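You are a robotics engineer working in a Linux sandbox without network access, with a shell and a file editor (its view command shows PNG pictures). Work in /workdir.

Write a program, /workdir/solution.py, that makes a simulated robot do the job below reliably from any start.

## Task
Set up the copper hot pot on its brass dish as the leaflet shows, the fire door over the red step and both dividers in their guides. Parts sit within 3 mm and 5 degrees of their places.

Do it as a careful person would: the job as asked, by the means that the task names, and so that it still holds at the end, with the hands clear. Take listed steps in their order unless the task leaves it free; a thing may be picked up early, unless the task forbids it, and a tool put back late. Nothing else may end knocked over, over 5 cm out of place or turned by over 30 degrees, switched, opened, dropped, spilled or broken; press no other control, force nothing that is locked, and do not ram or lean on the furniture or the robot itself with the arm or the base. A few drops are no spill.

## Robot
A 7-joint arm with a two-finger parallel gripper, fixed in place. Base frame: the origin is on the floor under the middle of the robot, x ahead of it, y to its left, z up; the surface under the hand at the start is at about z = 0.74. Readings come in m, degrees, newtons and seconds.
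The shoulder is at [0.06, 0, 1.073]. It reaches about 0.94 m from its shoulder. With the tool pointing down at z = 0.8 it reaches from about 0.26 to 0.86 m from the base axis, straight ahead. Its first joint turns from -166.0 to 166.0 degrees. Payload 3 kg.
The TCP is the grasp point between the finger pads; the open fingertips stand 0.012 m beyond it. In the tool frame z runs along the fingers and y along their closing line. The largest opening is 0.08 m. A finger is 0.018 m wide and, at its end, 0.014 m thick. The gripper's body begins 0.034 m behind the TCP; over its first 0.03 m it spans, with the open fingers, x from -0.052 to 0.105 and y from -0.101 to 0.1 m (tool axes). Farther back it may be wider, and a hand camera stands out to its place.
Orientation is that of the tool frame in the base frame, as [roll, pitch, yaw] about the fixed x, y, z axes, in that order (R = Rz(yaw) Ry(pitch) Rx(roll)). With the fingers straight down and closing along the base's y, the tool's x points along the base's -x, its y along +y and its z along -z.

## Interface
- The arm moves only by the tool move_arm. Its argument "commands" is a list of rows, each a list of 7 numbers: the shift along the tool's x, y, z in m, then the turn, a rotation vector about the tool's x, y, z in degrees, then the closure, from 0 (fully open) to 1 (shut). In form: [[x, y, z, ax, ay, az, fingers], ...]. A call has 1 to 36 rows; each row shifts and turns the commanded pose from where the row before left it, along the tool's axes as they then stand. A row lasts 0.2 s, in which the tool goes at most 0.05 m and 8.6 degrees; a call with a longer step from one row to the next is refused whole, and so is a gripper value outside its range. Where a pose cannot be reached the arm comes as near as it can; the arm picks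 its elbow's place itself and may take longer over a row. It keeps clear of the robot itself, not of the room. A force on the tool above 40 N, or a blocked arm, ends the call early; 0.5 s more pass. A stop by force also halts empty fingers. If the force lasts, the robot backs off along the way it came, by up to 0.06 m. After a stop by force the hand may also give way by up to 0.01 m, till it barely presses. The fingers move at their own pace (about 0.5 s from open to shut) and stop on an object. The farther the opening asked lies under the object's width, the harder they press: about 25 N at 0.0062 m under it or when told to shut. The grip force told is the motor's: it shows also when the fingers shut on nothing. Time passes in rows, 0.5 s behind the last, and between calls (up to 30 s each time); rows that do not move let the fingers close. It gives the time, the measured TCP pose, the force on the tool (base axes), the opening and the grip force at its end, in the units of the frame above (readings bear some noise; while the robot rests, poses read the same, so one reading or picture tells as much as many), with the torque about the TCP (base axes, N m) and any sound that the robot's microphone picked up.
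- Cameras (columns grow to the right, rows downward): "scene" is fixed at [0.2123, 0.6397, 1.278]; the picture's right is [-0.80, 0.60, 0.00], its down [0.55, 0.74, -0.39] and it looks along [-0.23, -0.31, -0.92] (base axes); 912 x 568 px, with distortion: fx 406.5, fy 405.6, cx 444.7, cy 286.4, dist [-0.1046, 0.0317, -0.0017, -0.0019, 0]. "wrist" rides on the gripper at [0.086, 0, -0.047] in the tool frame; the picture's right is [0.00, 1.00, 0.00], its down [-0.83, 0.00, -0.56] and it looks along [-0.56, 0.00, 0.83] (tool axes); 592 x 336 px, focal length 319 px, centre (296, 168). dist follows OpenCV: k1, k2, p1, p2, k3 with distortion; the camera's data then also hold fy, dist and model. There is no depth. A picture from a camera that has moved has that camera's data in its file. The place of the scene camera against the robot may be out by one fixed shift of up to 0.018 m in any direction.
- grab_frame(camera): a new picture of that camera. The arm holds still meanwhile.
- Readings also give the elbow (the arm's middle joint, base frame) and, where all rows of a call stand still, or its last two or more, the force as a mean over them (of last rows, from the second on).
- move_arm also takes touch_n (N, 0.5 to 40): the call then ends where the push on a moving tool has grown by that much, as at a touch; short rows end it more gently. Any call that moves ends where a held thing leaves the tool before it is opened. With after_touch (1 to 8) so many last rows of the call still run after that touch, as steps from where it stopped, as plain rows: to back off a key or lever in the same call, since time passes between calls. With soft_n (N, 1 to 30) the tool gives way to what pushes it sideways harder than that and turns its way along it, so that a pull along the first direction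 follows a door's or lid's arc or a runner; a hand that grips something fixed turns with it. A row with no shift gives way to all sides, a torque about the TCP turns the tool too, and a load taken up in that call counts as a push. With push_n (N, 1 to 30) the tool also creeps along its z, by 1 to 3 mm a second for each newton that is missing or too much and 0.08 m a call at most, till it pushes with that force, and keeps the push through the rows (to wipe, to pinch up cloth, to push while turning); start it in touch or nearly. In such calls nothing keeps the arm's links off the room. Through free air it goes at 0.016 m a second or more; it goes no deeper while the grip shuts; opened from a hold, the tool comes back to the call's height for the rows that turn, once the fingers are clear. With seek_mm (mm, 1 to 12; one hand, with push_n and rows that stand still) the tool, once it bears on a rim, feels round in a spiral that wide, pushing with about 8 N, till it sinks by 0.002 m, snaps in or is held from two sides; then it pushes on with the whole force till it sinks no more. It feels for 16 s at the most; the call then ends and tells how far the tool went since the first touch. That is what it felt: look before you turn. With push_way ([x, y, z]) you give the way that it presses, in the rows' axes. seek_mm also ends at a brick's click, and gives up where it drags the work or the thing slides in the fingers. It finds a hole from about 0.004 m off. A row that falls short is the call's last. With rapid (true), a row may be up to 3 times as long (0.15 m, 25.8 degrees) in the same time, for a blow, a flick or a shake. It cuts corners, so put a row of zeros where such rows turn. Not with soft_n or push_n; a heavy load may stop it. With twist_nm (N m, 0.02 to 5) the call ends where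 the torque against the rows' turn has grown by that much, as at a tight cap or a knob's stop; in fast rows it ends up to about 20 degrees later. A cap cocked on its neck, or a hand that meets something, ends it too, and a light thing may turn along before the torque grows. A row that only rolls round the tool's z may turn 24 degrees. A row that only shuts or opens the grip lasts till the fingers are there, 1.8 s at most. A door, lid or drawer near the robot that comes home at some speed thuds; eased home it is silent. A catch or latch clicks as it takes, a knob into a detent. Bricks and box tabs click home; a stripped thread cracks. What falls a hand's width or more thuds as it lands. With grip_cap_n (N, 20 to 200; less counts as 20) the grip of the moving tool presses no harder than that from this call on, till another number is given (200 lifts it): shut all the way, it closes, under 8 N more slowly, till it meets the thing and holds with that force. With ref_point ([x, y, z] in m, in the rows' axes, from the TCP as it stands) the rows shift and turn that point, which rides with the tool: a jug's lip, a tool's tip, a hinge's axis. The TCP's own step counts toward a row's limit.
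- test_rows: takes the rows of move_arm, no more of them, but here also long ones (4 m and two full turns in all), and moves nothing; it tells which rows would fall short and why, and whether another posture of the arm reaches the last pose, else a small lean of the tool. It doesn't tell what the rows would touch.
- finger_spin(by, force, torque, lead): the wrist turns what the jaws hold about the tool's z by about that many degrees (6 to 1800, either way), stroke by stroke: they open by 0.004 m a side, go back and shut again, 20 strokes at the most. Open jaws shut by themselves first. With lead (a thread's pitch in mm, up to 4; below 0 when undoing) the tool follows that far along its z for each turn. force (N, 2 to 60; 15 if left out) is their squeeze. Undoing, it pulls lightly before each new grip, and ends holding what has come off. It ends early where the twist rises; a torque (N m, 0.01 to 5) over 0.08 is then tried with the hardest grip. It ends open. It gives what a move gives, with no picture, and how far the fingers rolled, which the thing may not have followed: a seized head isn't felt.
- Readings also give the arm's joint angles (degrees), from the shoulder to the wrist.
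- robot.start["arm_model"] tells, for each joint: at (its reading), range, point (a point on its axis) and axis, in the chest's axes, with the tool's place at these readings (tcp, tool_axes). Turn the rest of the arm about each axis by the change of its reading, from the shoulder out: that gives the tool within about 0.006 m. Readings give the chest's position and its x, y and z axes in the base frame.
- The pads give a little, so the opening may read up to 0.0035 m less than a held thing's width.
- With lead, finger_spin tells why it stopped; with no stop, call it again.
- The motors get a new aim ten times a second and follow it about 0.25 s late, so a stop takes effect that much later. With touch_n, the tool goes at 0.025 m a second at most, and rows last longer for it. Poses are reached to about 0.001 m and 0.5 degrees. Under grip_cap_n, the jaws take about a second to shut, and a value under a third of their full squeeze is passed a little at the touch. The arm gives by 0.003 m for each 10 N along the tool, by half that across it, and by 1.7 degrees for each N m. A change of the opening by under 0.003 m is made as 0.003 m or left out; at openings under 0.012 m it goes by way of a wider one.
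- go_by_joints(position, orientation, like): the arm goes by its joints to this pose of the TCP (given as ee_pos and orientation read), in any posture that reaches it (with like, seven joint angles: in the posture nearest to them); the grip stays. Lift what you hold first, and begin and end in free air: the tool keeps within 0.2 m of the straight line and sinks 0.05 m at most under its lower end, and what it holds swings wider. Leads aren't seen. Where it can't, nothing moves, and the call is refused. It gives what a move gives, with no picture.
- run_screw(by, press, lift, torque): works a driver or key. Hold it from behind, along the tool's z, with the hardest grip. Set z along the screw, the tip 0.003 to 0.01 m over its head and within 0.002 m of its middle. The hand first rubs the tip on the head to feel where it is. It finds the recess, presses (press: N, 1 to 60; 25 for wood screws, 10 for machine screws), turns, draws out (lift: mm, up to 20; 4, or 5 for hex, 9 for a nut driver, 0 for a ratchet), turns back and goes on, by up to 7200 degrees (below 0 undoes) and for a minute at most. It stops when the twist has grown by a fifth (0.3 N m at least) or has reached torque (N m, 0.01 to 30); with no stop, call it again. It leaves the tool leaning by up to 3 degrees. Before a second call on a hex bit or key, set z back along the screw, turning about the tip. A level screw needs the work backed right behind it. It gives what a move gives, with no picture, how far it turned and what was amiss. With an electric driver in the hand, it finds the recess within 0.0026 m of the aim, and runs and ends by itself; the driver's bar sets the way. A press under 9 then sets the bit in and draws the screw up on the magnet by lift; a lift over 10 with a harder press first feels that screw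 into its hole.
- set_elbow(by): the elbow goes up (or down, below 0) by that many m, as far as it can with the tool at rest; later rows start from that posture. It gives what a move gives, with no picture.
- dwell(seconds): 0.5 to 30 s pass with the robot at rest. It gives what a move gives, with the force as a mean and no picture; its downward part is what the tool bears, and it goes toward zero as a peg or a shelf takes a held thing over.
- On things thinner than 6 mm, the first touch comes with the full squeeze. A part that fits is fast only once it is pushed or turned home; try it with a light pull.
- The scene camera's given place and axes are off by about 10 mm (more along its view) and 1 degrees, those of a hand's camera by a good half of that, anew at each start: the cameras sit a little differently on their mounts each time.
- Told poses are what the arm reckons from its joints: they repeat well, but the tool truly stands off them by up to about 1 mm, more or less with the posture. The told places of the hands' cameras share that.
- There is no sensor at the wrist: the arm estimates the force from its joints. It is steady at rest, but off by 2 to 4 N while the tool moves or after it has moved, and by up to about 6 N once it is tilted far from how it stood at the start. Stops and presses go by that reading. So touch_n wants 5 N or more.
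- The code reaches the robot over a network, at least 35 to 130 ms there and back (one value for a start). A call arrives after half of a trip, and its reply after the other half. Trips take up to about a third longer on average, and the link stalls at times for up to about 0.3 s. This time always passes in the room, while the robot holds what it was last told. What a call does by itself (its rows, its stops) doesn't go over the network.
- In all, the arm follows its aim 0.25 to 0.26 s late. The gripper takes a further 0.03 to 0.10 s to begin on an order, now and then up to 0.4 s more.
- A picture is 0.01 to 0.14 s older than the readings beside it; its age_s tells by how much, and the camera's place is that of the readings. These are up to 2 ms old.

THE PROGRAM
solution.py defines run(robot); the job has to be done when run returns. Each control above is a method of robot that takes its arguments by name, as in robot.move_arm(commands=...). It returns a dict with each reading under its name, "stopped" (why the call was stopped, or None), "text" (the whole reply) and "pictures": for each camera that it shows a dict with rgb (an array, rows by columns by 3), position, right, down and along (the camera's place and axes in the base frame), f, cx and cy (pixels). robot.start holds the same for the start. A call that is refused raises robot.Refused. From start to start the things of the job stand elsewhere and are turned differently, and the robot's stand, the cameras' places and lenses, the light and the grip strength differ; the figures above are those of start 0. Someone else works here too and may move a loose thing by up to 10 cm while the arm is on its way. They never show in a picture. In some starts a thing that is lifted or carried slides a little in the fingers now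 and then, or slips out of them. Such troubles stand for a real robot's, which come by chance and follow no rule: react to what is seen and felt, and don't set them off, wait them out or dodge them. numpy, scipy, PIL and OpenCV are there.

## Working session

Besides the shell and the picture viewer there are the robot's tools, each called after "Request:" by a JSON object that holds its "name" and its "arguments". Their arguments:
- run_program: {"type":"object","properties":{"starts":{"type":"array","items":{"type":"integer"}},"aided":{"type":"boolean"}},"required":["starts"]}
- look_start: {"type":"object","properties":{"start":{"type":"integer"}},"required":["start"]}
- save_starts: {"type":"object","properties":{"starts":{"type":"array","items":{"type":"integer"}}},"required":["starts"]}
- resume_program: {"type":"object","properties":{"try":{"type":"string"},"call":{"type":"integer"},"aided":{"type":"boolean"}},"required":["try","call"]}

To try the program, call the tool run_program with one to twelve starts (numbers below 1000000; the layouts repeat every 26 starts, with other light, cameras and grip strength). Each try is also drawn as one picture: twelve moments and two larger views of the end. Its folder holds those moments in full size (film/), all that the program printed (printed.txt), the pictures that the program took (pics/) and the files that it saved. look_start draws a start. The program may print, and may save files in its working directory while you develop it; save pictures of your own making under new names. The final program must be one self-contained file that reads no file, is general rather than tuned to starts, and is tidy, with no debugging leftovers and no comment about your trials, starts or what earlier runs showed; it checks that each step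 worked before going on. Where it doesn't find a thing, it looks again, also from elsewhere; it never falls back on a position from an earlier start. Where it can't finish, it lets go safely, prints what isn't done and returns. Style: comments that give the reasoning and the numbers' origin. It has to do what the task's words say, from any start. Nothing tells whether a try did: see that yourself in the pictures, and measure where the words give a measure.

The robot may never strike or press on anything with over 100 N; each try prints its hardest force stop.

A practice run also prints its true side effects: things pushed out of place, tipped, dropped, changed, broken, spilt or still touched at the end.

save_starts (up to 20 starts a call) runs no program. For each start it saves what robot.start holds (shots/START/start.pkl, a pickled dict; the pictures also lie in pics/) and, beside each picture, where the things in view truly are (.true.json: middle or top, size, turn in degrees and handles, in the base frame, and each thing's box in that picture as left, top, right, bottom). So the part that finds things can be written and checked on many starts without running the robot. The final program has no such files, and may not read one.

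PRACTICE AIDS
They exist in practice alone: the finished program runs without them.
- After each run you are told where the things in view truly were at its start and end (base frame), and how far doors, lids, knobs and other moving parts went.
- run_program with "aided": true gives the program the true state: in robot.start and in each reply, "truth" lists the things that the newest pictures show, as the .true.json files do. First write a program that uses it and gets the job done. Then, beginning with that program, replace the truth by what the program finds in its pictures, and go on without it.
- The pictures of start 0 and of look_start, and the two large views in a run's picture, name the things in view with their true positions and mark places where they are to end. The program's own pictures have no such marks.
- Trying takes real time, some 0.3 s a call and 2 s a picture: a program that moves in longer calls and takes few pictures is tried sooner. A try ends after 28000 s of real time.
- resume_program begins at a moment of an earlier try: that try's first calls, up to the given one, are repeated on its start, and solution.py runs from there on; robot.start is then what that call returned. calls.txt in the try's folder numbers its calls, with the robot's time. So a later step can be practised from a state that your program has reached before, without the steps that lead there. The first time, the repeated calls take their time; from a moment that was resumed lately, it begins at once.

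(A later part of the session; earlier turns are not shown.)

```bash
ls /tmp/bash_jobs.1000/8ba9712e247f; cat /tmp/bash_jobs.1000/8ba9712e247f/rc; ps aux | grep python | head; echo ---; cat /tmp/o2; echo ---; cat /tmp/o1
```

```text
pid
stderr
stdout
waiter
agent     7633  0.0  0.0   4320  2672 ?        S    01:53   0:00 grep python
---
026_start1006 (27, 28) fire stand -> (array([-1.5, -0.5, -0. ]), 'tilt 1/-1') worth 159  50s
t1001 | ring True 0.5 e0.56 c0.83 |  pot True 0.3 e0.72 c0.83 | ider True 4.2 e0.54 c0.94 |  lid True 0.7 e0.77 c0.96
t1002 | ring True 0.1 e0.54 c0.83 |  pot True 0.6 e0.74 c0.84 | ider True 0.7 e0.69 c0.99 |  lid True 0.3 e0.75 c0.94
t1003 | ring True 0.5 e0.41 c0.74 |  pot True 0.4 e0.65 c0.84 | ider True 0.3 e0.45 c1.00 |  lid True 0.4 e0.72 c1.00
t1004 | ring True 0.7 e0.46 c0.83 |  pot True 0.8 e0.68 c0.82 | ider True 0.3 e0.66 c1.00 |  lid True 0.4 e0.70 c0.89
t1005 | ring True 0.4 e0.62 c0.83 |  pot True 0.2 e0.73 c0.81 | ider True 0.4 e0.72 c1.00 |  lid True 1.7 e0.78 c0.92
rt201 | ring True 0.3 e0.65 c0.87 |  pot True 0.3 e0.72 c0.82 | ider True 0.6 e0.69 c1.00 |  lid True 0.1 e0.75 c0.94
rt203 | ring True 0.5 e0.72 c0.75 |  pot True 0.9 e0.79 c0.80 | ider True 0.3 e0.73 c1.00 |  lid True 0.3 e0.77 c1.00
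---
 0 [fuel holder STUCK]  lid 25°/0/21 25s
 2 [fuel holder STUCK] 35s
 4 [fuel holder STUCK] 45s
 6 [fuel holder STUCK]  lid 24°/0/28 31s
 8 [fuel holder STUCK]  lid 40°/0/11 33s
10 [fuel holder STUCK] [fuel block regrip] 47s
12 [fuel holder STUCK] 30s
14 [fuel holder STUCK] 28s
16 [fuel holder STUCK] 28s
18 [fuel holder STUCK]  lid 32°/0/27 29s
20 [fuel holder STUCK] 29s
22 [fuel holder STUCK] 31s
24 [fuel holder STUCK]  lid 26°/0/26 pipe 0°/0/5 37s
 1 [fuel holder STUCK] 25s
 3 [fuel holder STUCK] ider 0°/0/5 28s
 5 [fuel holder STUCK]  lid 32°/0/27 26s
 7 [fuel holder STUCK] ider 0°/0/2 27s
 9 [fuel holder STUCK] 23s
11 [fuel holder STUCK] 28s
13 [fuel holder STUCK] ider 8°/11/4  lid 40°/0/12 29s
15 [fuel holder STUCK] 27scat: /tmp/bash_jobs.1000/8ba9712e247f/rc: No such file or directory
```

```bash
cd /workdir; wc -l src/*.py dev/*.py; cat dev/build.sh; cat src/0_doc.py src/a_geometry.py src/b_shapes.py
```

```text
     9 src/0_doc.py
    95 src/a_geometry.py
   244 src/b_shapes.py
   339 src/c_vision.py
   216 src/d_arm.py
   146 src/e_leaflet.py
   286 src/f_table.py
   201 src/g_finder.py
   345 src/h_job.py
    46 dev/base.py
    32 dev/cal0.py
    23 dev/col.py
    14 dev/crop.py
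    16 dev/drops.py
   728 dev/e_job_old.py
    30 dev/geo.py
     8 dev/lg.py
    11 dev/m.py
    40 dev/mc.py
    10 dev/mont.py
    24 dev/o1.py
    17 dev/o1b.py
    24 dev/o2.py
    14 dev/o3.py
    37 dev/o4.py
    21 dev/o5.py
    20 dev/o6.py
    32 dev/o7.py
    11 dev/o8.py
    39 dev/off.py
    32 dev/rect.py
    22 dev/rz.py
    21 dev/side.py
    26 dev/t1.py
   104 dev/tail.py
    80 dev/tail_full.py
   101 dev/tail_survey.py
    16 dev/vt.py
  3480 total
#!/bin/bash
cd /workdir; cat src/[0a-z]_*.py > solution.py
if [ "$1" = drops ]; then sed '/^#DROPS/r dev/drops.py' dev/tail.py >> solution.py
elif [ "$1" != final ]; then cat dev/tail.py >> solution.py; fi
python3 -m py_compile solution.py && wc -l solution.py
"""Set up the copper hot pot on its brass dish, in the order of the leaflet.

Each part is known by its shape. The hand camera, calibrated on the dish, finds it by laying
that shape's edges over pictures from two sides. The hand then takes it with a grip that has
room at both ends of the way, lowers it by touch into its seat and lets go. Two more pictures
tell whether it sits right; if it does not, or has been moved or dropped, it is found and taken
again. Lengths are in m and angles in degrees, unless a comment says otherwise.
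"""

import collections
import contextlib
import functools
import itertools

import cv2
import numpy as np
from scipy.spatial.transform import Rotation

MM = 0.001
UP = np.array([0.0, 0.0, 1.0])


# ---------------------------------------------------------------- geometry

def turn(axis, degrees):
    """The rotation matrix for a turn about a unit axis."""
    return Rotation.from_rotvec(np.asarray(axis, float) * np.radians(degrees)).as_matrix()


def unit(v):
    return v / (np.linalg.norm(v, axis=-1, keepdims=True) + 1e-12)


def level(degrees):
    """The level unit vector that points toward this heading."""
    return np.array([np.cos(np.radians(degrees)), np.sin(np.radians(degrees)), 0.0])


def heading_of(v):
    return float(np.degrees(np.arctan2(v[1], v[0])))


def wrap(degrees, period=360.0):
    return (degrees + period / 2) % period - period / 2


def angle_between(a, b):
    return float(np.degrees(np.arccos(np.clip(np.dot(unit(a), unit(b)), -1, 1))))


def swing(a, b):
    """The shortest rotation that takes direction a to direction b."""
    axis = np.cross(a, b)
    if np.linalg.norm(axis) < 1e-9:
        axis = np.cross(a, [0.6, 0.8, 0.0])
    return turn(unit(axis), angle_between(a, b))


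def lattice(*ranges):
    """All points with their x, y, z taken from the three lists."""
    return np.array(list(itertools.product(*ranges)), float)


class Pose:
    """A frame: its origin p and its axes, the columns of R."""

    def __init__(self, p=(0, 0, 0), R=np.eye(3)):
        self.p, self.R = np.array(p, float), np.array(R, float)

    def __call__(self, points):
        return np.asarray(points) @ self.R.T + self.p

    def __mul__(self, other):
        return Pose(self(other.p), self.R @ other.R)

    def local(self, points):
        return (points - self.p) @ self.R

    def inverse(self):
        return Pose(-self.p @ self.R, self.R.T)

    def shifted(self, by):
        return Pose(self.p + by, self.R)

    def turned(self, R, pivot):
        return Pose(pivot + R @ (self.p - pivot), R @ self.R)

    @property
    def axis(self):
        return self.R[:, 2]

    @property
    def tilt(self):
        return angle_between(self.axis, UP)

    @property
    def yaw(self):
        return heading_of(swing(self.axis, UP) @ self.R[:, 0])


def upright(p, yaw):
    return Pose(p, turn(UP, yaw))


# ---------------------------------------------------------------- the parts
# Each part has its origin in the middle of its foot and z up. The figures are
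# mm, measured on the parts. An edge is an array of rows [point, direction].

SPACING = 3.0   # mm between the sample points of an edge


def line(*corners):
    """The edge that runs straight from corner to corner."""
    rows = []
    for a, b in zip(np.array(corners[:-1], float), np.array(corners[1:], float)):
        n = max(1, round(np.linalg.norm(b - a) / SPACING))
        rows += [[(a + (b - a) * (i + 0.5) / n) * MM, unit(b - a)] for i in range(n)]
    return np.array(rows)


def polar(r, degrees, z):
    return r * level(degrees) + z * UP


def arc(r, z, start=0.0, end=360.0):
    """An edge round the axis. Big circles need no more than 90 points."""
    n = max(2, round(min(np.radians(r) / SPACING, 0.25) * (end - start)))
    angles = start + (np.arange(n) + 0.5) * (end - start) / n
    return np.array([[polar(r, a, z) * MM, level(a + 90)] for a in angles])


def both_sides(edge):
    """An edge together with its twin half a turn round the axis."""
    return np.concatenate([edge, edge * [-1, -1, 1]])


def rings(*circles):
    return np.concatenate([arc(r, z) for r, z in circles])


class Shape:
    """What a part looks like and the room that it takes.

    edges: where the picture changes sharply. skin: for each colour, places that show it.
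    keys, key_skin: those of them that tell how the part is turned.
    period: the turn after which it looks the same, 0 for a round part.
    fittings: blocks that stand out from it, as (size, middle of the foot).
    feigned: the share of its edges that other things of its colour can feign.
    flips: the turns about its x axis after which it looks much the same.
    """

    def __init__(self, name, hull, edges=None, skin=None, keys=None, key_skin=None, period=0,
                 fittings=(), feigned=0.36, flips=()):
        self.name, self.hull, self.period, self.feigned = name, hull, period, feigned
        self.edges, self.skin, self.flips = edges, skin or {}, flips
        self.fittings = [(Box(name, size), Pose(np.array(at) * MM)) for size, at in fittings]
        self.keys, self.key_skin = keys, key_skin or {}
        self.radius = np.hypot(hull[:, 0], hull[:, 1]).max()
        self.height = hull[:, 2].max()
        self.middle = UP * self.height / 2
        self.span = np.hypot(self.radius, self.height / 2)   # of a ball that holds it
        # Tilting lifts its middle up to the tilt from which it still rights itself. Beyond
        # that the middle sinks, down to the tilt at which it lies on its side.
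        sinks = np.diff([-((hull - self.middle) @ turn([0, 1, 0], a)[2]).min() for a in range(181)]) < 0
        self.rights = sinks.argmax()
        self.lies = self.rights + sinks[self.rights:].argmin()

    def distance(self, points):
        """How far points (own frame) are from the part; below 0 inside it."""
        raise NotImplementedError

    def posed(self, middle, R):
        """The pose that has its middle at this point."""
        return Pose(middle - R @ self.middle, R)

    def flipped(self, pose, degrees=180):
        return self.posed(pose(self.middle), pose.R @ turn([1, 0, 0], degrees))

    def limbs(self, eye):
        """The edges where a curved wall turns out of the sight of this eye."""
        return np.empty((0, 2, 3))

    def hides(self, points, eye):
        """Which of the points (own frame) the part hides from the eye."""
        toward = unit(eye - points)
        nearest = ((self.middle - points) * toward).sum(axis=1)
        along = np.maximum(nearest - self.span, 1.5 * MM)[:, None] + np.arange(0, 2 * min(self.span, 0.11), 1.5 * MM)
        return self.distance(points[:, None] + toward[:, None] * along[..., None]).min(axis=1) < -0.6 * MM


class Turned(Shape):
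    """A part that is its section, a counter-clockwise polygon of (r, z), spun round z."""

    CELL, BORDER = 0.25, 40.0   # mm: grain and margin of the table of distances

    def __init__(self, name, section, **looks):
        self.section = np.array(section, float)
        outline = [np.linspace(a, b, int(np.linalg.norm(b - a) / 20) + 1, endpoint=False)
                   for a, b in zip(self.section, np.roll(self.section, -1, axis=0))]
        hull = [arc(r, z)[::3, 0] for r, z in np.concatenate(outline) if r > 0]
        super().__init__(name, np.concatenate(hull), **looks)
        cells = (self.section + [0, self.BORDER]) / self.CELL
        size = (cells.max(axis=0) + self.BORDER / self.CELL).astype(int)
        solid = np.zeros(size[::-1], np.uint8)
        cv2.fillPoly(solid, [np.round(cells).astype(np.int32)], 1)
        outside, inside = (cv2.distanceTransform(m, cv2.DIST_L2, 5) for m in (1 - solid, solid))
        self.table = (outside - np.maximum(inside - 1, 0)) * self.CELL * MM

    def distance(self, points):
        cell = self.CELL * MM
        i = np.hypot(points[..., 0], points[..., 1]) / cell + 0.5
        j = (points[..., 2] + self.BORDER * MM) / cell + 0.5
        rows, columns = self.table.shape
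        return self.table[np.clip(j.astype(int), 0, rows - 1),
                          np.minimum(i.astype(int), columns - 1)]

    def limbs(self, eye):
        out, height, toward = np.hypot(eye[0], eye[1]) / MM, eye[2] / MM, heading_of(eye)
        found = [super().limbs(eye)]
        for (r0, z0), (r1, z1) in zip(self.section, self.section[1:]):
            if z1 - z0 > 3.5:   # an outer wall that is long enough to be seen
                cosine = (r0 + (r1 - r0) / (z1 - z0) * (height - z0)) / max(out, 1e-6)
                if abs(cosine) < 1:
                    for a in toward + np.degrees(np.arccos(cosine)) * np.array([-1, 1]):
                        found.append(line(polar(r0, a, z0), polar(r1, a, z1)))
        return np.concatenate(found)


class Box(Shape):
    """A part that is a plain block of this size."""

    def __init__(self, name, size, **looks):
        self.half = np.array(size) * MM / 2
        hull = lattice(*[np.linspace(-h, h, min(int(h / 0.004), 5) + 2) for h in self.half])
        super().__init__(name, hull + UP * self.half[2], **looks)

    def distance(self, points):
        beyond = np.abs(points - self.middle) - self.half
        return np.linalg.norm(np.maximum(beyond, 0), axis=-1) + np.minimum(beyond.max(axis=-1), 0)


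# The board's front edge, toward -y, is the robot's side. Two racks on it hold the dividers.
BOARD = Box(
    'bamboo board', (740, 340, 12),
    edges=line((-370, -170, 12), (370, -170, 12), (370, 170, 12), (-370, 170, 12), (-370, -170, 12))[::3],
    fittings=[((13, 37, 13), (x, -115, 12)) for x in (230, 310)])
RACKS = [place for _, place in BOARD.fittings]
DISH_ON_BOARD = Pose([0, 0.045, BOARD.height])   # a first guess, till the board itself is found

DISH = Turned(
    'brass dish',
    [(0, 0), (73, 0), (85, 12), (85, 14), (82, 14), (72, 4), (50, 4), (50, 10), (49, 12),
     (47, 12), (47, 4), (28, 4), (28, 8), (26, 8), (25, 4), (0, 4)],
    edges=rings((85, 14), (82, 14), (72, 4), (47, 12), (26, 8)),
    skin={'brass': rings((78, 10), (37, 4), (12, 4))},
    keys=np.concatenate([
        line((-13, -50, 17), (13, -50, 17)), line((-13, -66, 17), (13, -66, 17)),
        line((-17, -50, 13), (-17, -66, 13)), line((17, -50, 13), (17, -66, 13))]),
    key_skin={'red': np.concatenate([line((-15, y, 16), (15, y, 16)) for y in (-53, -58, -63)])},
    period=360, fittings=[((34, 16, 13), (0, -58, 4))])

HOLDER = Turned(
    'fuel holder',
    [(0, 0), (24, 0), (24, 21), (23, 22), (21, 22), (20.5, 20), (20.5, 3), (0, 3)],
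    edges=rings((24, 1), (23.8, 21.2), (21, 22), (20.5, 3.4)),
    skin={'steel': rings((22, 22), (14, 3), (14, 0))},
    flips=[180])

BLOCK = Turned(
    'fuel block',
    [(0, 0), (17, 0), (18.5, 1.5), (18.5, 26.5), (17, 28), (0, 28)],
    edges=rings((18.5, 1.6), (18.5, 26.4)),
    skin={'pink': rings((13, 0), (18.5, 7), (18.5, 21), (13, 28))})

BURNER = Turned(
    'burner ring',
    [(25, 0), (28, 0), (28, 23), (25, 26), (11.5, 26), (11.5, 22), (22, 22), (22, 8), (25, 8)],
    edges=rings((28, 0), (28, 23), (25, 26), (11.5, 26), (25, 0)),
    skin={'black': rings((28, 6), (28, 18), (21, 26), (18, 22))},
    flips=[180])

# The fire door, 46 degrees wide and 41 high, faces -y. The pot's keys go into two
# notches on the x axis, 16 degrees wide and 8 deep. A brass band runs round over the door.
DOOR = [(-113, 0), (-113, 30), (-110, 36), (-102, 40.5), (-90, 41), (-78, 40.5), (-70, 36),
        (-67, 30), (-67, 0)]
STAND = Turned(
    'fire stand',
    [(51.7, 0), (55.3, 0), (55.3, 62), (51.7, 62)],
    edges=rings((51.7, 62), (55.3, 62), (55.5, 47.7), (56, 44), (55.3, 0), (51.7, 0)),
    skin={'copper': rings((55.3, 55), (51.7, 50), (55.3, 14), (51.7, 14))},
    keys=np.concatenate(
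        [line(*[polar(r, a, z) for a, z in DOOR]) for r in (51.7, 55.3)]
        + [both_sides(line(*[polar(r, a, z) for a, z in ((-8, 62), (-8, 54), (8, 54), (8, 62))]))
           for r in (51.7, 55.3)]
        + [both_sides(line(polar(51.7, a, 62), polar(55.3, a, 62))) for a in (-8, 8)]),
    key_skin={'not copper': np.concatenate(
        [arc(r, z, -108, -72) for r in (51.7, 55.3) for z in (8, 20, 32)])},
    period=360, flips=[180])

# The handles lie on the x axis, the guides for the dividers on the y axis.
POT = Turned(
    'copper pot',
    [(47, 0), (50, 0), (50, 8), (72, 8), (83, 20), (88, 61), (97, 61), (97, 64), (86, 64),
     (81, 22), (71, 12), (28, 12), (25, 50), (21, 80), (20.5, 102), (18.3, 102), (18.3, 80),
     (25, 8), (47, 8)],
    edges=rings((97, 64), (86, 64), (20.5, 102), (18.3, 102)),
    skin={'steel': rings((91, 64), (50, 12)), 'copper': rings((21, 90), (24, 60))},
    keys=both_sides(np.concatenate(
        [line((x, -11, 52), (x, 11, 52)) for x in (110, 115)]
        + [line((x, y0, 50), (x, y1, 50)) for x in (-4, 4) for y0, y1 in ((27, 35), (73, 83))])),
    key_skin={'brass': both_sides(line((98, -18, 52), (107, -18, 52), (112.5, -12, 52),
                                       (112.5, 12, 52), (107, 18, 52), (98, 18, 52)))},
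    period=180,
    fittings=[((10, 10, 38), (0, y, 12)) for y in (-78, -31, 31, 78)]
    + [((28, 44, 8), (x, 0, 48)) for x in (-102, 102)])

# The corners at its foot are cut off.
PLATE = [(-17, 0), (17, 0), (25, 8), (25, 42.5), (23.5, 44), (-23.5, 44), (-25, 42.5), (-25, 8), (-17, 0)]
DIVIDER = Box(
    'broth divider', (3, 50, 44),
    edges=np.concatenate([line(*[(x, y, z) for y, z in PLATE]) for x in (-1.5, 1.5)]),
    skin={'steel': line((0, -24, 44), (0, 24, 44))},
    period=180, feigned=0.46, flips=[90, 180, 270])

LID = Turned(
    'ring lid',
    [(81, 0), (84, 0), (84, 6), (92, 6), (92, 7.5), (26, 27), (26, 36), (22, 36), (22, 24),
     (81, 6)],
    edges=rings((92, 7.5), (62.5, 16.5), (57, 18), (26, 36), (22, 36)),
    skin={'copper': rings((78, 11.7), (42, 22.3))})

FLUE = Turned(
    'flue pipe',
    [(13, 0), (15, 0), (16.5, 2), (16.5, 10), (21.3, 10), (21.3, 14), (19.7, 17), (18.3, 59),
     (20, 60), (20, 63), (16, 63), (16, 20), (13, 10)],
    edges=rings((20, 63), (16, 63), (21.3, 10), (15.5, 0.5), (13, 0)),
    skin={'copper': rings((18.6, 52), (19, 38), (19.5, 24))},
    feigned=0.42, flips=[180])

CAP = Turned(
    'damper cap',
    [(0, 0), (13, 0), (14.5, 2), (14.5, 7), (21, 7), (21, 8.5), (6, 14), (8, 16), (8, 26),
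     (5.5, 29), (0, 29)],
    edges=rings((21, 8), (13.5, 0.5), (7.5, 15), (7.7, 26.5), (5.5, 29)),
    skin={'brass': rings((17, 10), (12, 11.9), (18, 7), (9, 0)), 'dark': rings((8, 21), (3, 29))},
    feigned=0.45)
```

```bash
cd /workdir; kill -- -$(cat /tmp/bash_jobs.1000/8ba9712e247f/pid); cat src/d_arm.py src/e_leaflet.py
```

```text
# ---------------------------------------------------------------- the arm

SHOULDER = np.array([0.06, 0.0, 1.073])
STRETCH = 0.713        # upper arm and forearm reach 0.719 m; the rest keeps the elbow bent
FOLD = 0.27            # so near to the shoulder the wrist comes with the elbow 15 degrees off its stop
BEARINGS = (-100, 190)  # the last joint allows -119 to 209 degrees; the elbow takes a share
WIDE = 0.08            # the largest opening


class Trouble(Exception):
    """A step went wrong in a way that a fresh look and another try may mend."""


class Slipped(Trouble):
    """The part is no longer between the fingers."""


def pointing_down(heading, lean=0):
    """The tool's axes with the camera facing the heading and the fingers straight down,
    or leaning from there about their closing line."""
    return np.column_stack([-level(heading), level(heading + 90), -UP]) @ turn([0, 1, 0], lean)


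def finger_depth(lean):
    """How far under the TCP leaning fingers reach: their tips stand 12 mm beyond it, and
    their corners 9 mm beside it."""
    return np.abs(level(lean)) @ [0.012, 0.009, 0]


def azimuth(p):
    return heading_of(p - SHOULDER)


def split(tool):
    """A tool's turn as its lean off the vertical (a rotation vector) and its bearing.

    The bearing is the camera's heading less the arm's, which is what the last joint sets.
    """
    lean = swing(-UP, tool.axis)
    heading = heading_of(-lean.T @ tool.R[:, 0])
    middle = np.mean(BEARINGS)
    return Rotation.from_matrix(lean).as_rotvec(), middle + wrap(heading - azimuth(tool.p) - middle)


def posture(tool):
    """With the elbow up: the wrist's centre, the forearm's direction and the side it comes from.

    By arm_model the wrist is 0.207 m behind the TCP and 0.088 m off its axis, upper arm and
    forearm span 0.327 and 0.393 m, and the forearm's axis is 12 degrees steeper than its span.
    """
    back = tool.p - 0.207 * tool.axis
    forearm = back - SHOULDER
    for _ in range(3):
        side = unit(tool.axis * (forearm @ tool.axis) - forearm)
        wrist = back + 0.088 * side
        out = np.linalg.norm(wrist - SHOULDER)
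        dip = np.degrees(np.arccos(min((0.393 ** 2 + out ** 2 - 0.327 ** 2) / (2 * 0.393 * out), 1))) + 12
        forearm = turn(level(azimuth(wrist) + 90), dip) @ unit(wrist - SHOULDER)
    return wrist, forearm, side


def overreach(tool):
    return np.linalg.norm(posture(tool)[0] - SHOULDER) - STRETCH


def reachable(tool):
    """Whether the arm gets there with the elbow up and the wrist bent its usual way."""
    wrist, forearm, side = posture(tool)
    twist = -heading_of(side @ tool.R)
    return (FOLD < np.linalg.norm(wrist - SHOULDER) < STRETCH and angle_between(forearm, tool.axis) > 12
            and side @ level(azimuth(wrist)) < -0.2 and BEARINGS[0] <= split(tool)[1] <= BEARINGS[1]
            and abs(wrap(twist + np.mean(BEARINGS))) < 155)


def drawn_in(tool):
    """The same pose, moved toward the shoulder if the arm would be overstretched."""
    excess = max(overreach(tool) - 0.003, 0)
    return tool.shifted(-excess * level(azimuth(tool.p)))


def awkwardness(tool):
    """What a pose costs: leaning, and a last joint far from the middle of its range."""
    lean, bearing = split(tool)
    return np.degrees(np.linalg.norm(lean)) / 8 + (abs(bearing - 20) / 90) ** 2


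def viewpoint(target, bearing, distance, pitch):
    """The tool's pose for looking at a point, tipped toward the robot where that is far.

    With the fingers straight down the camera looks down at a pitch of 56 degrees.
    """
    R = pointing_down(azimuth(target) + bearing, pitch - 56)
    tool = Pose(target - R @ CAMERA([0, 0, distance]), R)
    for _ in range(20):
        if overreach(tool) > -0.01:
            tool = tool.turned(turn(level(azimuth(target) + 90), -2), target)
    return tool


def between(a, b, stride):
    """Poses on the way from a to b, turning the way round that the last joint allows."""
    (lean_a, bearing_a), (lean_b, bearing_b) = split(a), split(b)
    start, end = azimuth(a.p) + bearing_a, azimuth(b.p) + bearing_b
    degrees = abs(end - start) + np.degrees(np.linalg.norm(lean_b - lean_a))
    # A row may turn 8.6 degrees; slow rows turn less.
    n = int(max(np.linalg.norm(b.p - a.p) / stride, degrees / min(7.5, 300 * stride))) + 1
    return [Pose(a.p + s * (b.p - a.p),
                 Rotation.from_rotvec(lean_a + s * (lean_b - lean_a)).as_matrix()
                 @ pointing_down(start + s * (end - start))) for s in np.arange(1, n + 1) / n]


@functools.lru_cache
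def hand_points(opening):
    """Points on the outside of fingers, gripper and wrist in the tool frame."""
    gap = opening / 2 / MM
    finger = np.concatenate([lattice([-9, 0, 9], [gap, gap + thick / 2, gap + thick], [z]) for z, thick
                             in ((12, 14), (6, 14), (0, 15), (-8, 17), (-16, 20), (-25, 24))])
    across = np.linspace(-101, 101, 21)
    return MM * np.concatenate([
        finger, finger * [1, -1, 1],
        lattice([-18, 0, 18], across, [-34]), lattice([-24, 24], across, [-48, -70, -95]),
        lattice([-30, -41, -52], [-18, 0, 18], [-45, -78]),                  # the box on its back
        [[x, y, z] for x, z in ((40, -70), (55, -70), (70, -63), (85, -54), (101, -45), (115, -70))
         for y in (-20, 0, 20)],                                             # the hand camera
        [polar(r, a, z) for r, z in ((55, -110), (55, -150), (60, -200)) for a in range(0, 360, 30)]])


def arm_points(tool, opening):
    """The same in the base frame, with a ball of 65 mm round the wrist's centre."""
    ball = 0.065 * np.array([-UP, *[level(a) for a in range(0, 360, 90)]])
    return np.concatenate([tool(hand_points(opening)), posture(tool)[0] + ball])


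class Arm:
    """Moves the tool through poses of the base frame and watches over what it holds."""

    def __init__(self, robot):
        self.robot, self.reading = robot, robot.start
        self.opening = WIDE   # the one asked
        self.held = None      # the width of what is held

    @property
    def tool(self):
        return Pose(self.reading['ee_pos'],
                    Rotation.from_euler('xyz', self.reading['orientation'], degrees=True).as_matrix())

    @property
    def width(self):
        return self.reading['grip_width']

    def rows(self, goals, stride):
        rows, at = [], self.tool
        for goal in goals:
            for pose in between(at, goal, stride):
                change = at.inverse() * pose
                spin = Rotation.from_matrix(change.R).as_rotvec(degrees=True)
                rows.append([*change.p.tolist(), *spin.tolist(), 1 - self.opening / WIDE])
                at = pose
        return rows

    def send(self, rows, **options):
        """Run rows and tell whether they were stopped."""
        for i in range(0, len(rows), 36):
            self.reading = self.robot.move_arm(commands=rows[i:i + 36], **options)
            # Empty fingers shut: the width falls by at least half.
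            if self.held and self.width < self.held / 2:
                self.held = None
                raise Slipped('it slipped out of the fingers')
            if self.reading['stopped']:
                return True
        return False

    def move(self, *goals, stride=0.04):
        """Go through free air. A still row at the end lets the arm settle."""
        rows = self.rows(goals, stride)
        if self.send(rows + [[0.0] * 6 + rows[-1][6:]]):
            raise Trouble('a move was stopped: ' + self.reading['stopped'])
        if np.linalg.norm(self.tool.p - goals[-1].p) > 0.01:
            raise Trouble('the arm fell short of its goal')

    def feel(self, goal, stride, newtons, near):
        """Go slowly till something is touched, and tell how far short of the goal that is.

        The force reading wanders by 4 N, so a stop that is not near the goal is tried again:
        a true obstacle stops the tool at the same place.
        """
        short = np.inf
        while True:
            touched = self.send(self.rows([goal], stride), touch_n=newtons)
            before, short = short, np.linalg.norm(self.tool.p - goal.p)
            if not touched or short < near or short > before - 1.5 * MM:
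                return short

    def set_fingers(self, opening):
        self.opening, self.held = opening, None
        self.send([[0.0] * 6 + [1 - opening / WIDE]])

    def back_off(self):
        """Draw the fingers 0.04 m back."""
        self.move(drawn_in(self.tool.shifted(-0.04 * self.tool.axis)), stride=0.008)

    @property
    def tangled(self):
        """Whether the elbow or the wrist has swung round, so that joints will run into their stops."""
        joints = self.reading['joint angles']
        return abs(joints[2]) > 75 or abs(joints[4]) > 100

    def untangle(self):
        """Bring the arm back to its usual posture, high over the table."""
        heading = azimuth(self.tool.p)
        self.send(self.rows([drawn_in(self.tool.shifted(UP * (1.06 - self.tool.p[2])))], 0.02))
        self.reading = self.robot.go_by_joints(
            position=(SHOULDER + 0.5 * level(heading)).tolist(), orientation=[180, 0, wrap(heading + 180)],
            like=[heading, -5, 0, 125, 0, 60, 0])


# ---------------------------------------------------------------- the leaflet

class Grip:
    """A way to hold a part: the tool's pose in the part's frame, and the part's width there.

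    cost tells how poor a hold it is, in the units of awkwardness.
    """

    def __init__(self, tool, width, cost=0.0):
        self.tool, self.width = tool, width
        self.lean = angle_between(tool.axis, -UP)
        self.cost = cost + self.lean / 6
        # The fingers go round a thin wall with 5 mm a side, round other things with 9 mm.
        self.opening = min(width + (0.018 if width > 0.01 else 0.011), WIDE)


class Part:
    """A part and its place in the leaflet. Lengths are given in mm.

    base, seat: the part that it goes on, and where its foot then is in that part's frame.
    entry: how far over its seat it may first touch. fall: how far it may drop into its seat
    where the hand cannot go all the way. width, tip: its width where it is held, and how
    near to its foot the fingertips come. waist: the height and width at which it can be
    held from any side, should it have fallen over. hides: the parts that it covers up.
    """

    def __init__(self, shape, base=None, seat=(0, 0, 0), entry=0, fall=0, width=0, tip=0, waist=(), hides=()):
        self.shape, self.name, self.base, self.hides = shape, shape.name, base, hides
        self.seat, self.waist = Pose(np.array(seat) * MM), np.array(waist) * MM
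        self.entry, self.fall, self.width, self.tip = entry * MM, fall * MM, width * MM, tip * MM
        self.pose = None      # where it is, as far as is known
        self.last = None      # where its middle was when it went missing, till it is seen closely
        self.searches = 0     # made since then
        self.misses = []      # places that a close look found empty
        self.failures = []    # poses of the tool in which the hand did not get hold of it
        self.seatings = 0     # how often it has been put in
        self.knocked = False  # it has fallen on the stack, or something has fallen near it there
        self.placed = False

    @property
    def middle(self):
        return self.pose(self.shape.middle)

    def lose(self):
        if self.last is None:
            self.last = self.middle
        self.pose, self.placed = None, False

    def tried(self, tool):
        return any(np.linalg.norm(tool.p - other.p) < 0.01 and np.abs(tool.R - other.R).max() < 0.2
                   for other in self.failures)

    def suppose(self, pose, plan, *arguments):
        """What the plan would give if the part had this pose."""
        real, self.pose = self.pose, pose
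        found = plan(*arguments)
        self.pose = real
        return found

    def headings(self):
        """The camera's headings round a round part, beginning with a level closing line."""
        return heading_of(self.pose.R[2]) + np.arange(0, 360, 15)

    def grips(self):
        """The grips from above, with which it can be put in."""
        if self.shape is STAND:
            # Too wide for the jaws: pinch its wall, 30 degrees or more away from the notches.
            holds = [(polar(0.0535, a, 0), a + side, 0) for a in range(0, 360, 15)
                     if abs(wrap(a, 180)) >= 30 for side in (-90, 90)]
        elif self.shape is DIVIDER:
            # Off its middle or nearer to its top, if the hand needs that to pass the chimney.
            holds = [(np.array([0, y, z]) * MM, a, abs(y) / 8 + z / 5)
                     for a in (90, 270) for y in (0, -8, 8, -15, 15) for z in (0, 6, 12)]
        else:
            holds = [(np.zeros(3), a, 0) for a in self.headings()]
        return [Grip(Pose(at + UP * (self.tip + finger_depth(lean)), pointing_down(heading, lean)), self.width, cost)
                for at, heading, cost in holds for lean in range(-48, 49, 8)]

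    def rescue_grips(self):
        """The other grips, with which it can be turned up again."""
        if self.shape is STAND:
            # Its wall from the foot, or else from rim to rim; both away from the door.
            by_foot = [Grip(STAND.flipped(Pose()) * grip.tool, grip.width) for grip in self.grips()
                       if abs(wrap(heading_of(grip.tool.p) - 90)) > 40]
            across = [Grip(Pose(polar(0.053, a, 0.031), np.column_stack([s * level(a + 90), -s * UP, -level(a)])), 0.062)
                      for a in range(0, 360, 15) if abs(wrap(a, 180)) >= 30 and abs(wrap(a + 90)) > 40 for s in (-1, 1)]
            return by_foot + across
        if self.shape is DIVIDER:
            # By two edges, from one face, with the fingers' corners 0.5 mm short of the other face.
            grips = []
            for face, spin, lean in itertools.product((-90, 90), (0, 90, 180, 270), range(-60, 61, 5)):
                R = turn([0, 1, 0], face) @ pointing_down(spin, lean)
                x = np.sign(face) * (finger_depth(lean) - MM)
                grips += [Grip(Pose([x, 0, z], R), 0.044 if spin % 180 else 0.05, z / 0.01)
                          for z in ([0.022] if spin % 180 else [0.03, 0.037])]
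            return grips
        if not len(self.waist):
            return []
        height, width = self.waist
        axes = [pointing_down(a, lean) for a in self.headings() for lean in range(-160, 161, 8)]
        return [Grip(Pose(height * UP - back * R[:, 2], R), width, back / 0.008)
                for R in axes for back in (0, 0.004, 0.008)]

    def place(self):
        """Its seat on its base. Each seat has over 1 mm of play, and up to 0.7 mm of that
        goes toward the dish's axis, so that errors do not add up along the stack."""
        base, dish = self.base.pose, self.base
        while dish.base:
            dish = dish.base
        back = (dish.pose.p - base.p) * [1, 1, 0]
        back = back * min(1, 0.7 * MM / (np.linalg.norm(back) + 1e-9))
        yaw = dish.pose.yaw + wrap(base.yaw - dish.pose.yaw, 180) * bool(self.base.shape.period)
        return upright(base.p + back, yaw) * self.seat

    def goals(self):
        """The poses in which it counts as seated."""
        place = self.place()
        return [place * upright((0, 0, 0), a) for a in range(0, 360, self.shape.period or 15)]

    def seated(self):
        """Whether it is within the task's 3 mm and 5 degrees, less a margin for the measuring."""
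        if not self.base:
            return True
        place, period = self.place(), self.shape.period
        off = np.linalg.norm(place.local(self.middle) - self.shape.middle)
        turned = abs(wrap(self.pose.yaw - place.yaw, period)) if period else 0
        # The stand passes its turn on to pot and dividers, so it is worth a second try to get that closer.
        allowed = min(1.5 + 0.8 * self.seatings, 4) if self.shape is STAND else 4
        return off < 0.0028 and self.pose.tilt < 4.5 and turned < allowed


def leaflet():
    """The parts in the order of the leaflet's steps."""
    dish = Part(DISH)
    holder = Part(HOLDER, dish, (0, 0, 4), entry=4, width=48, tip=7, waist=(11, 48))
    block = Part(BLOCK, holder, (0, 0, 3.5), entry=19, fall=12, width=37, tip=13, waist=(14, 37))
    burner = Part(BURNER, holder, (0, 0, 14), entry=17, width=56, tip=7, waist=(12, 56), hides=(holder, block))
    stand = Part(STAND, dish, (0, 0, 4), entry=13, width=4, tip=28)
    pot = Part(POT, stand, (0, 0, 54), entry=8, width=43, tip=72, hides=(dish, burner, stand))
    near, far = (Part(DIVIDER, pot, (0, y, 12), entry=38, fall=22, width=3, tip=24) for y in (-54, 54))
    lid = Part(LID, pot, (0, 0, 58), entry=44, width=52, tip=28, hides=(pot, near, far))
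    flue = Part(FLUE, pot, (0, 0, 92), entry=10, width=38, tip=30, waist=(34, 39))
    cap = Part(CAP, flue, (0, 0, 56.5), entry=7, width=16, tip=15, waist=(8, 42))
    return [dish, holder, block, burner, stand, pot, near, far, lid, flue, cap]
```

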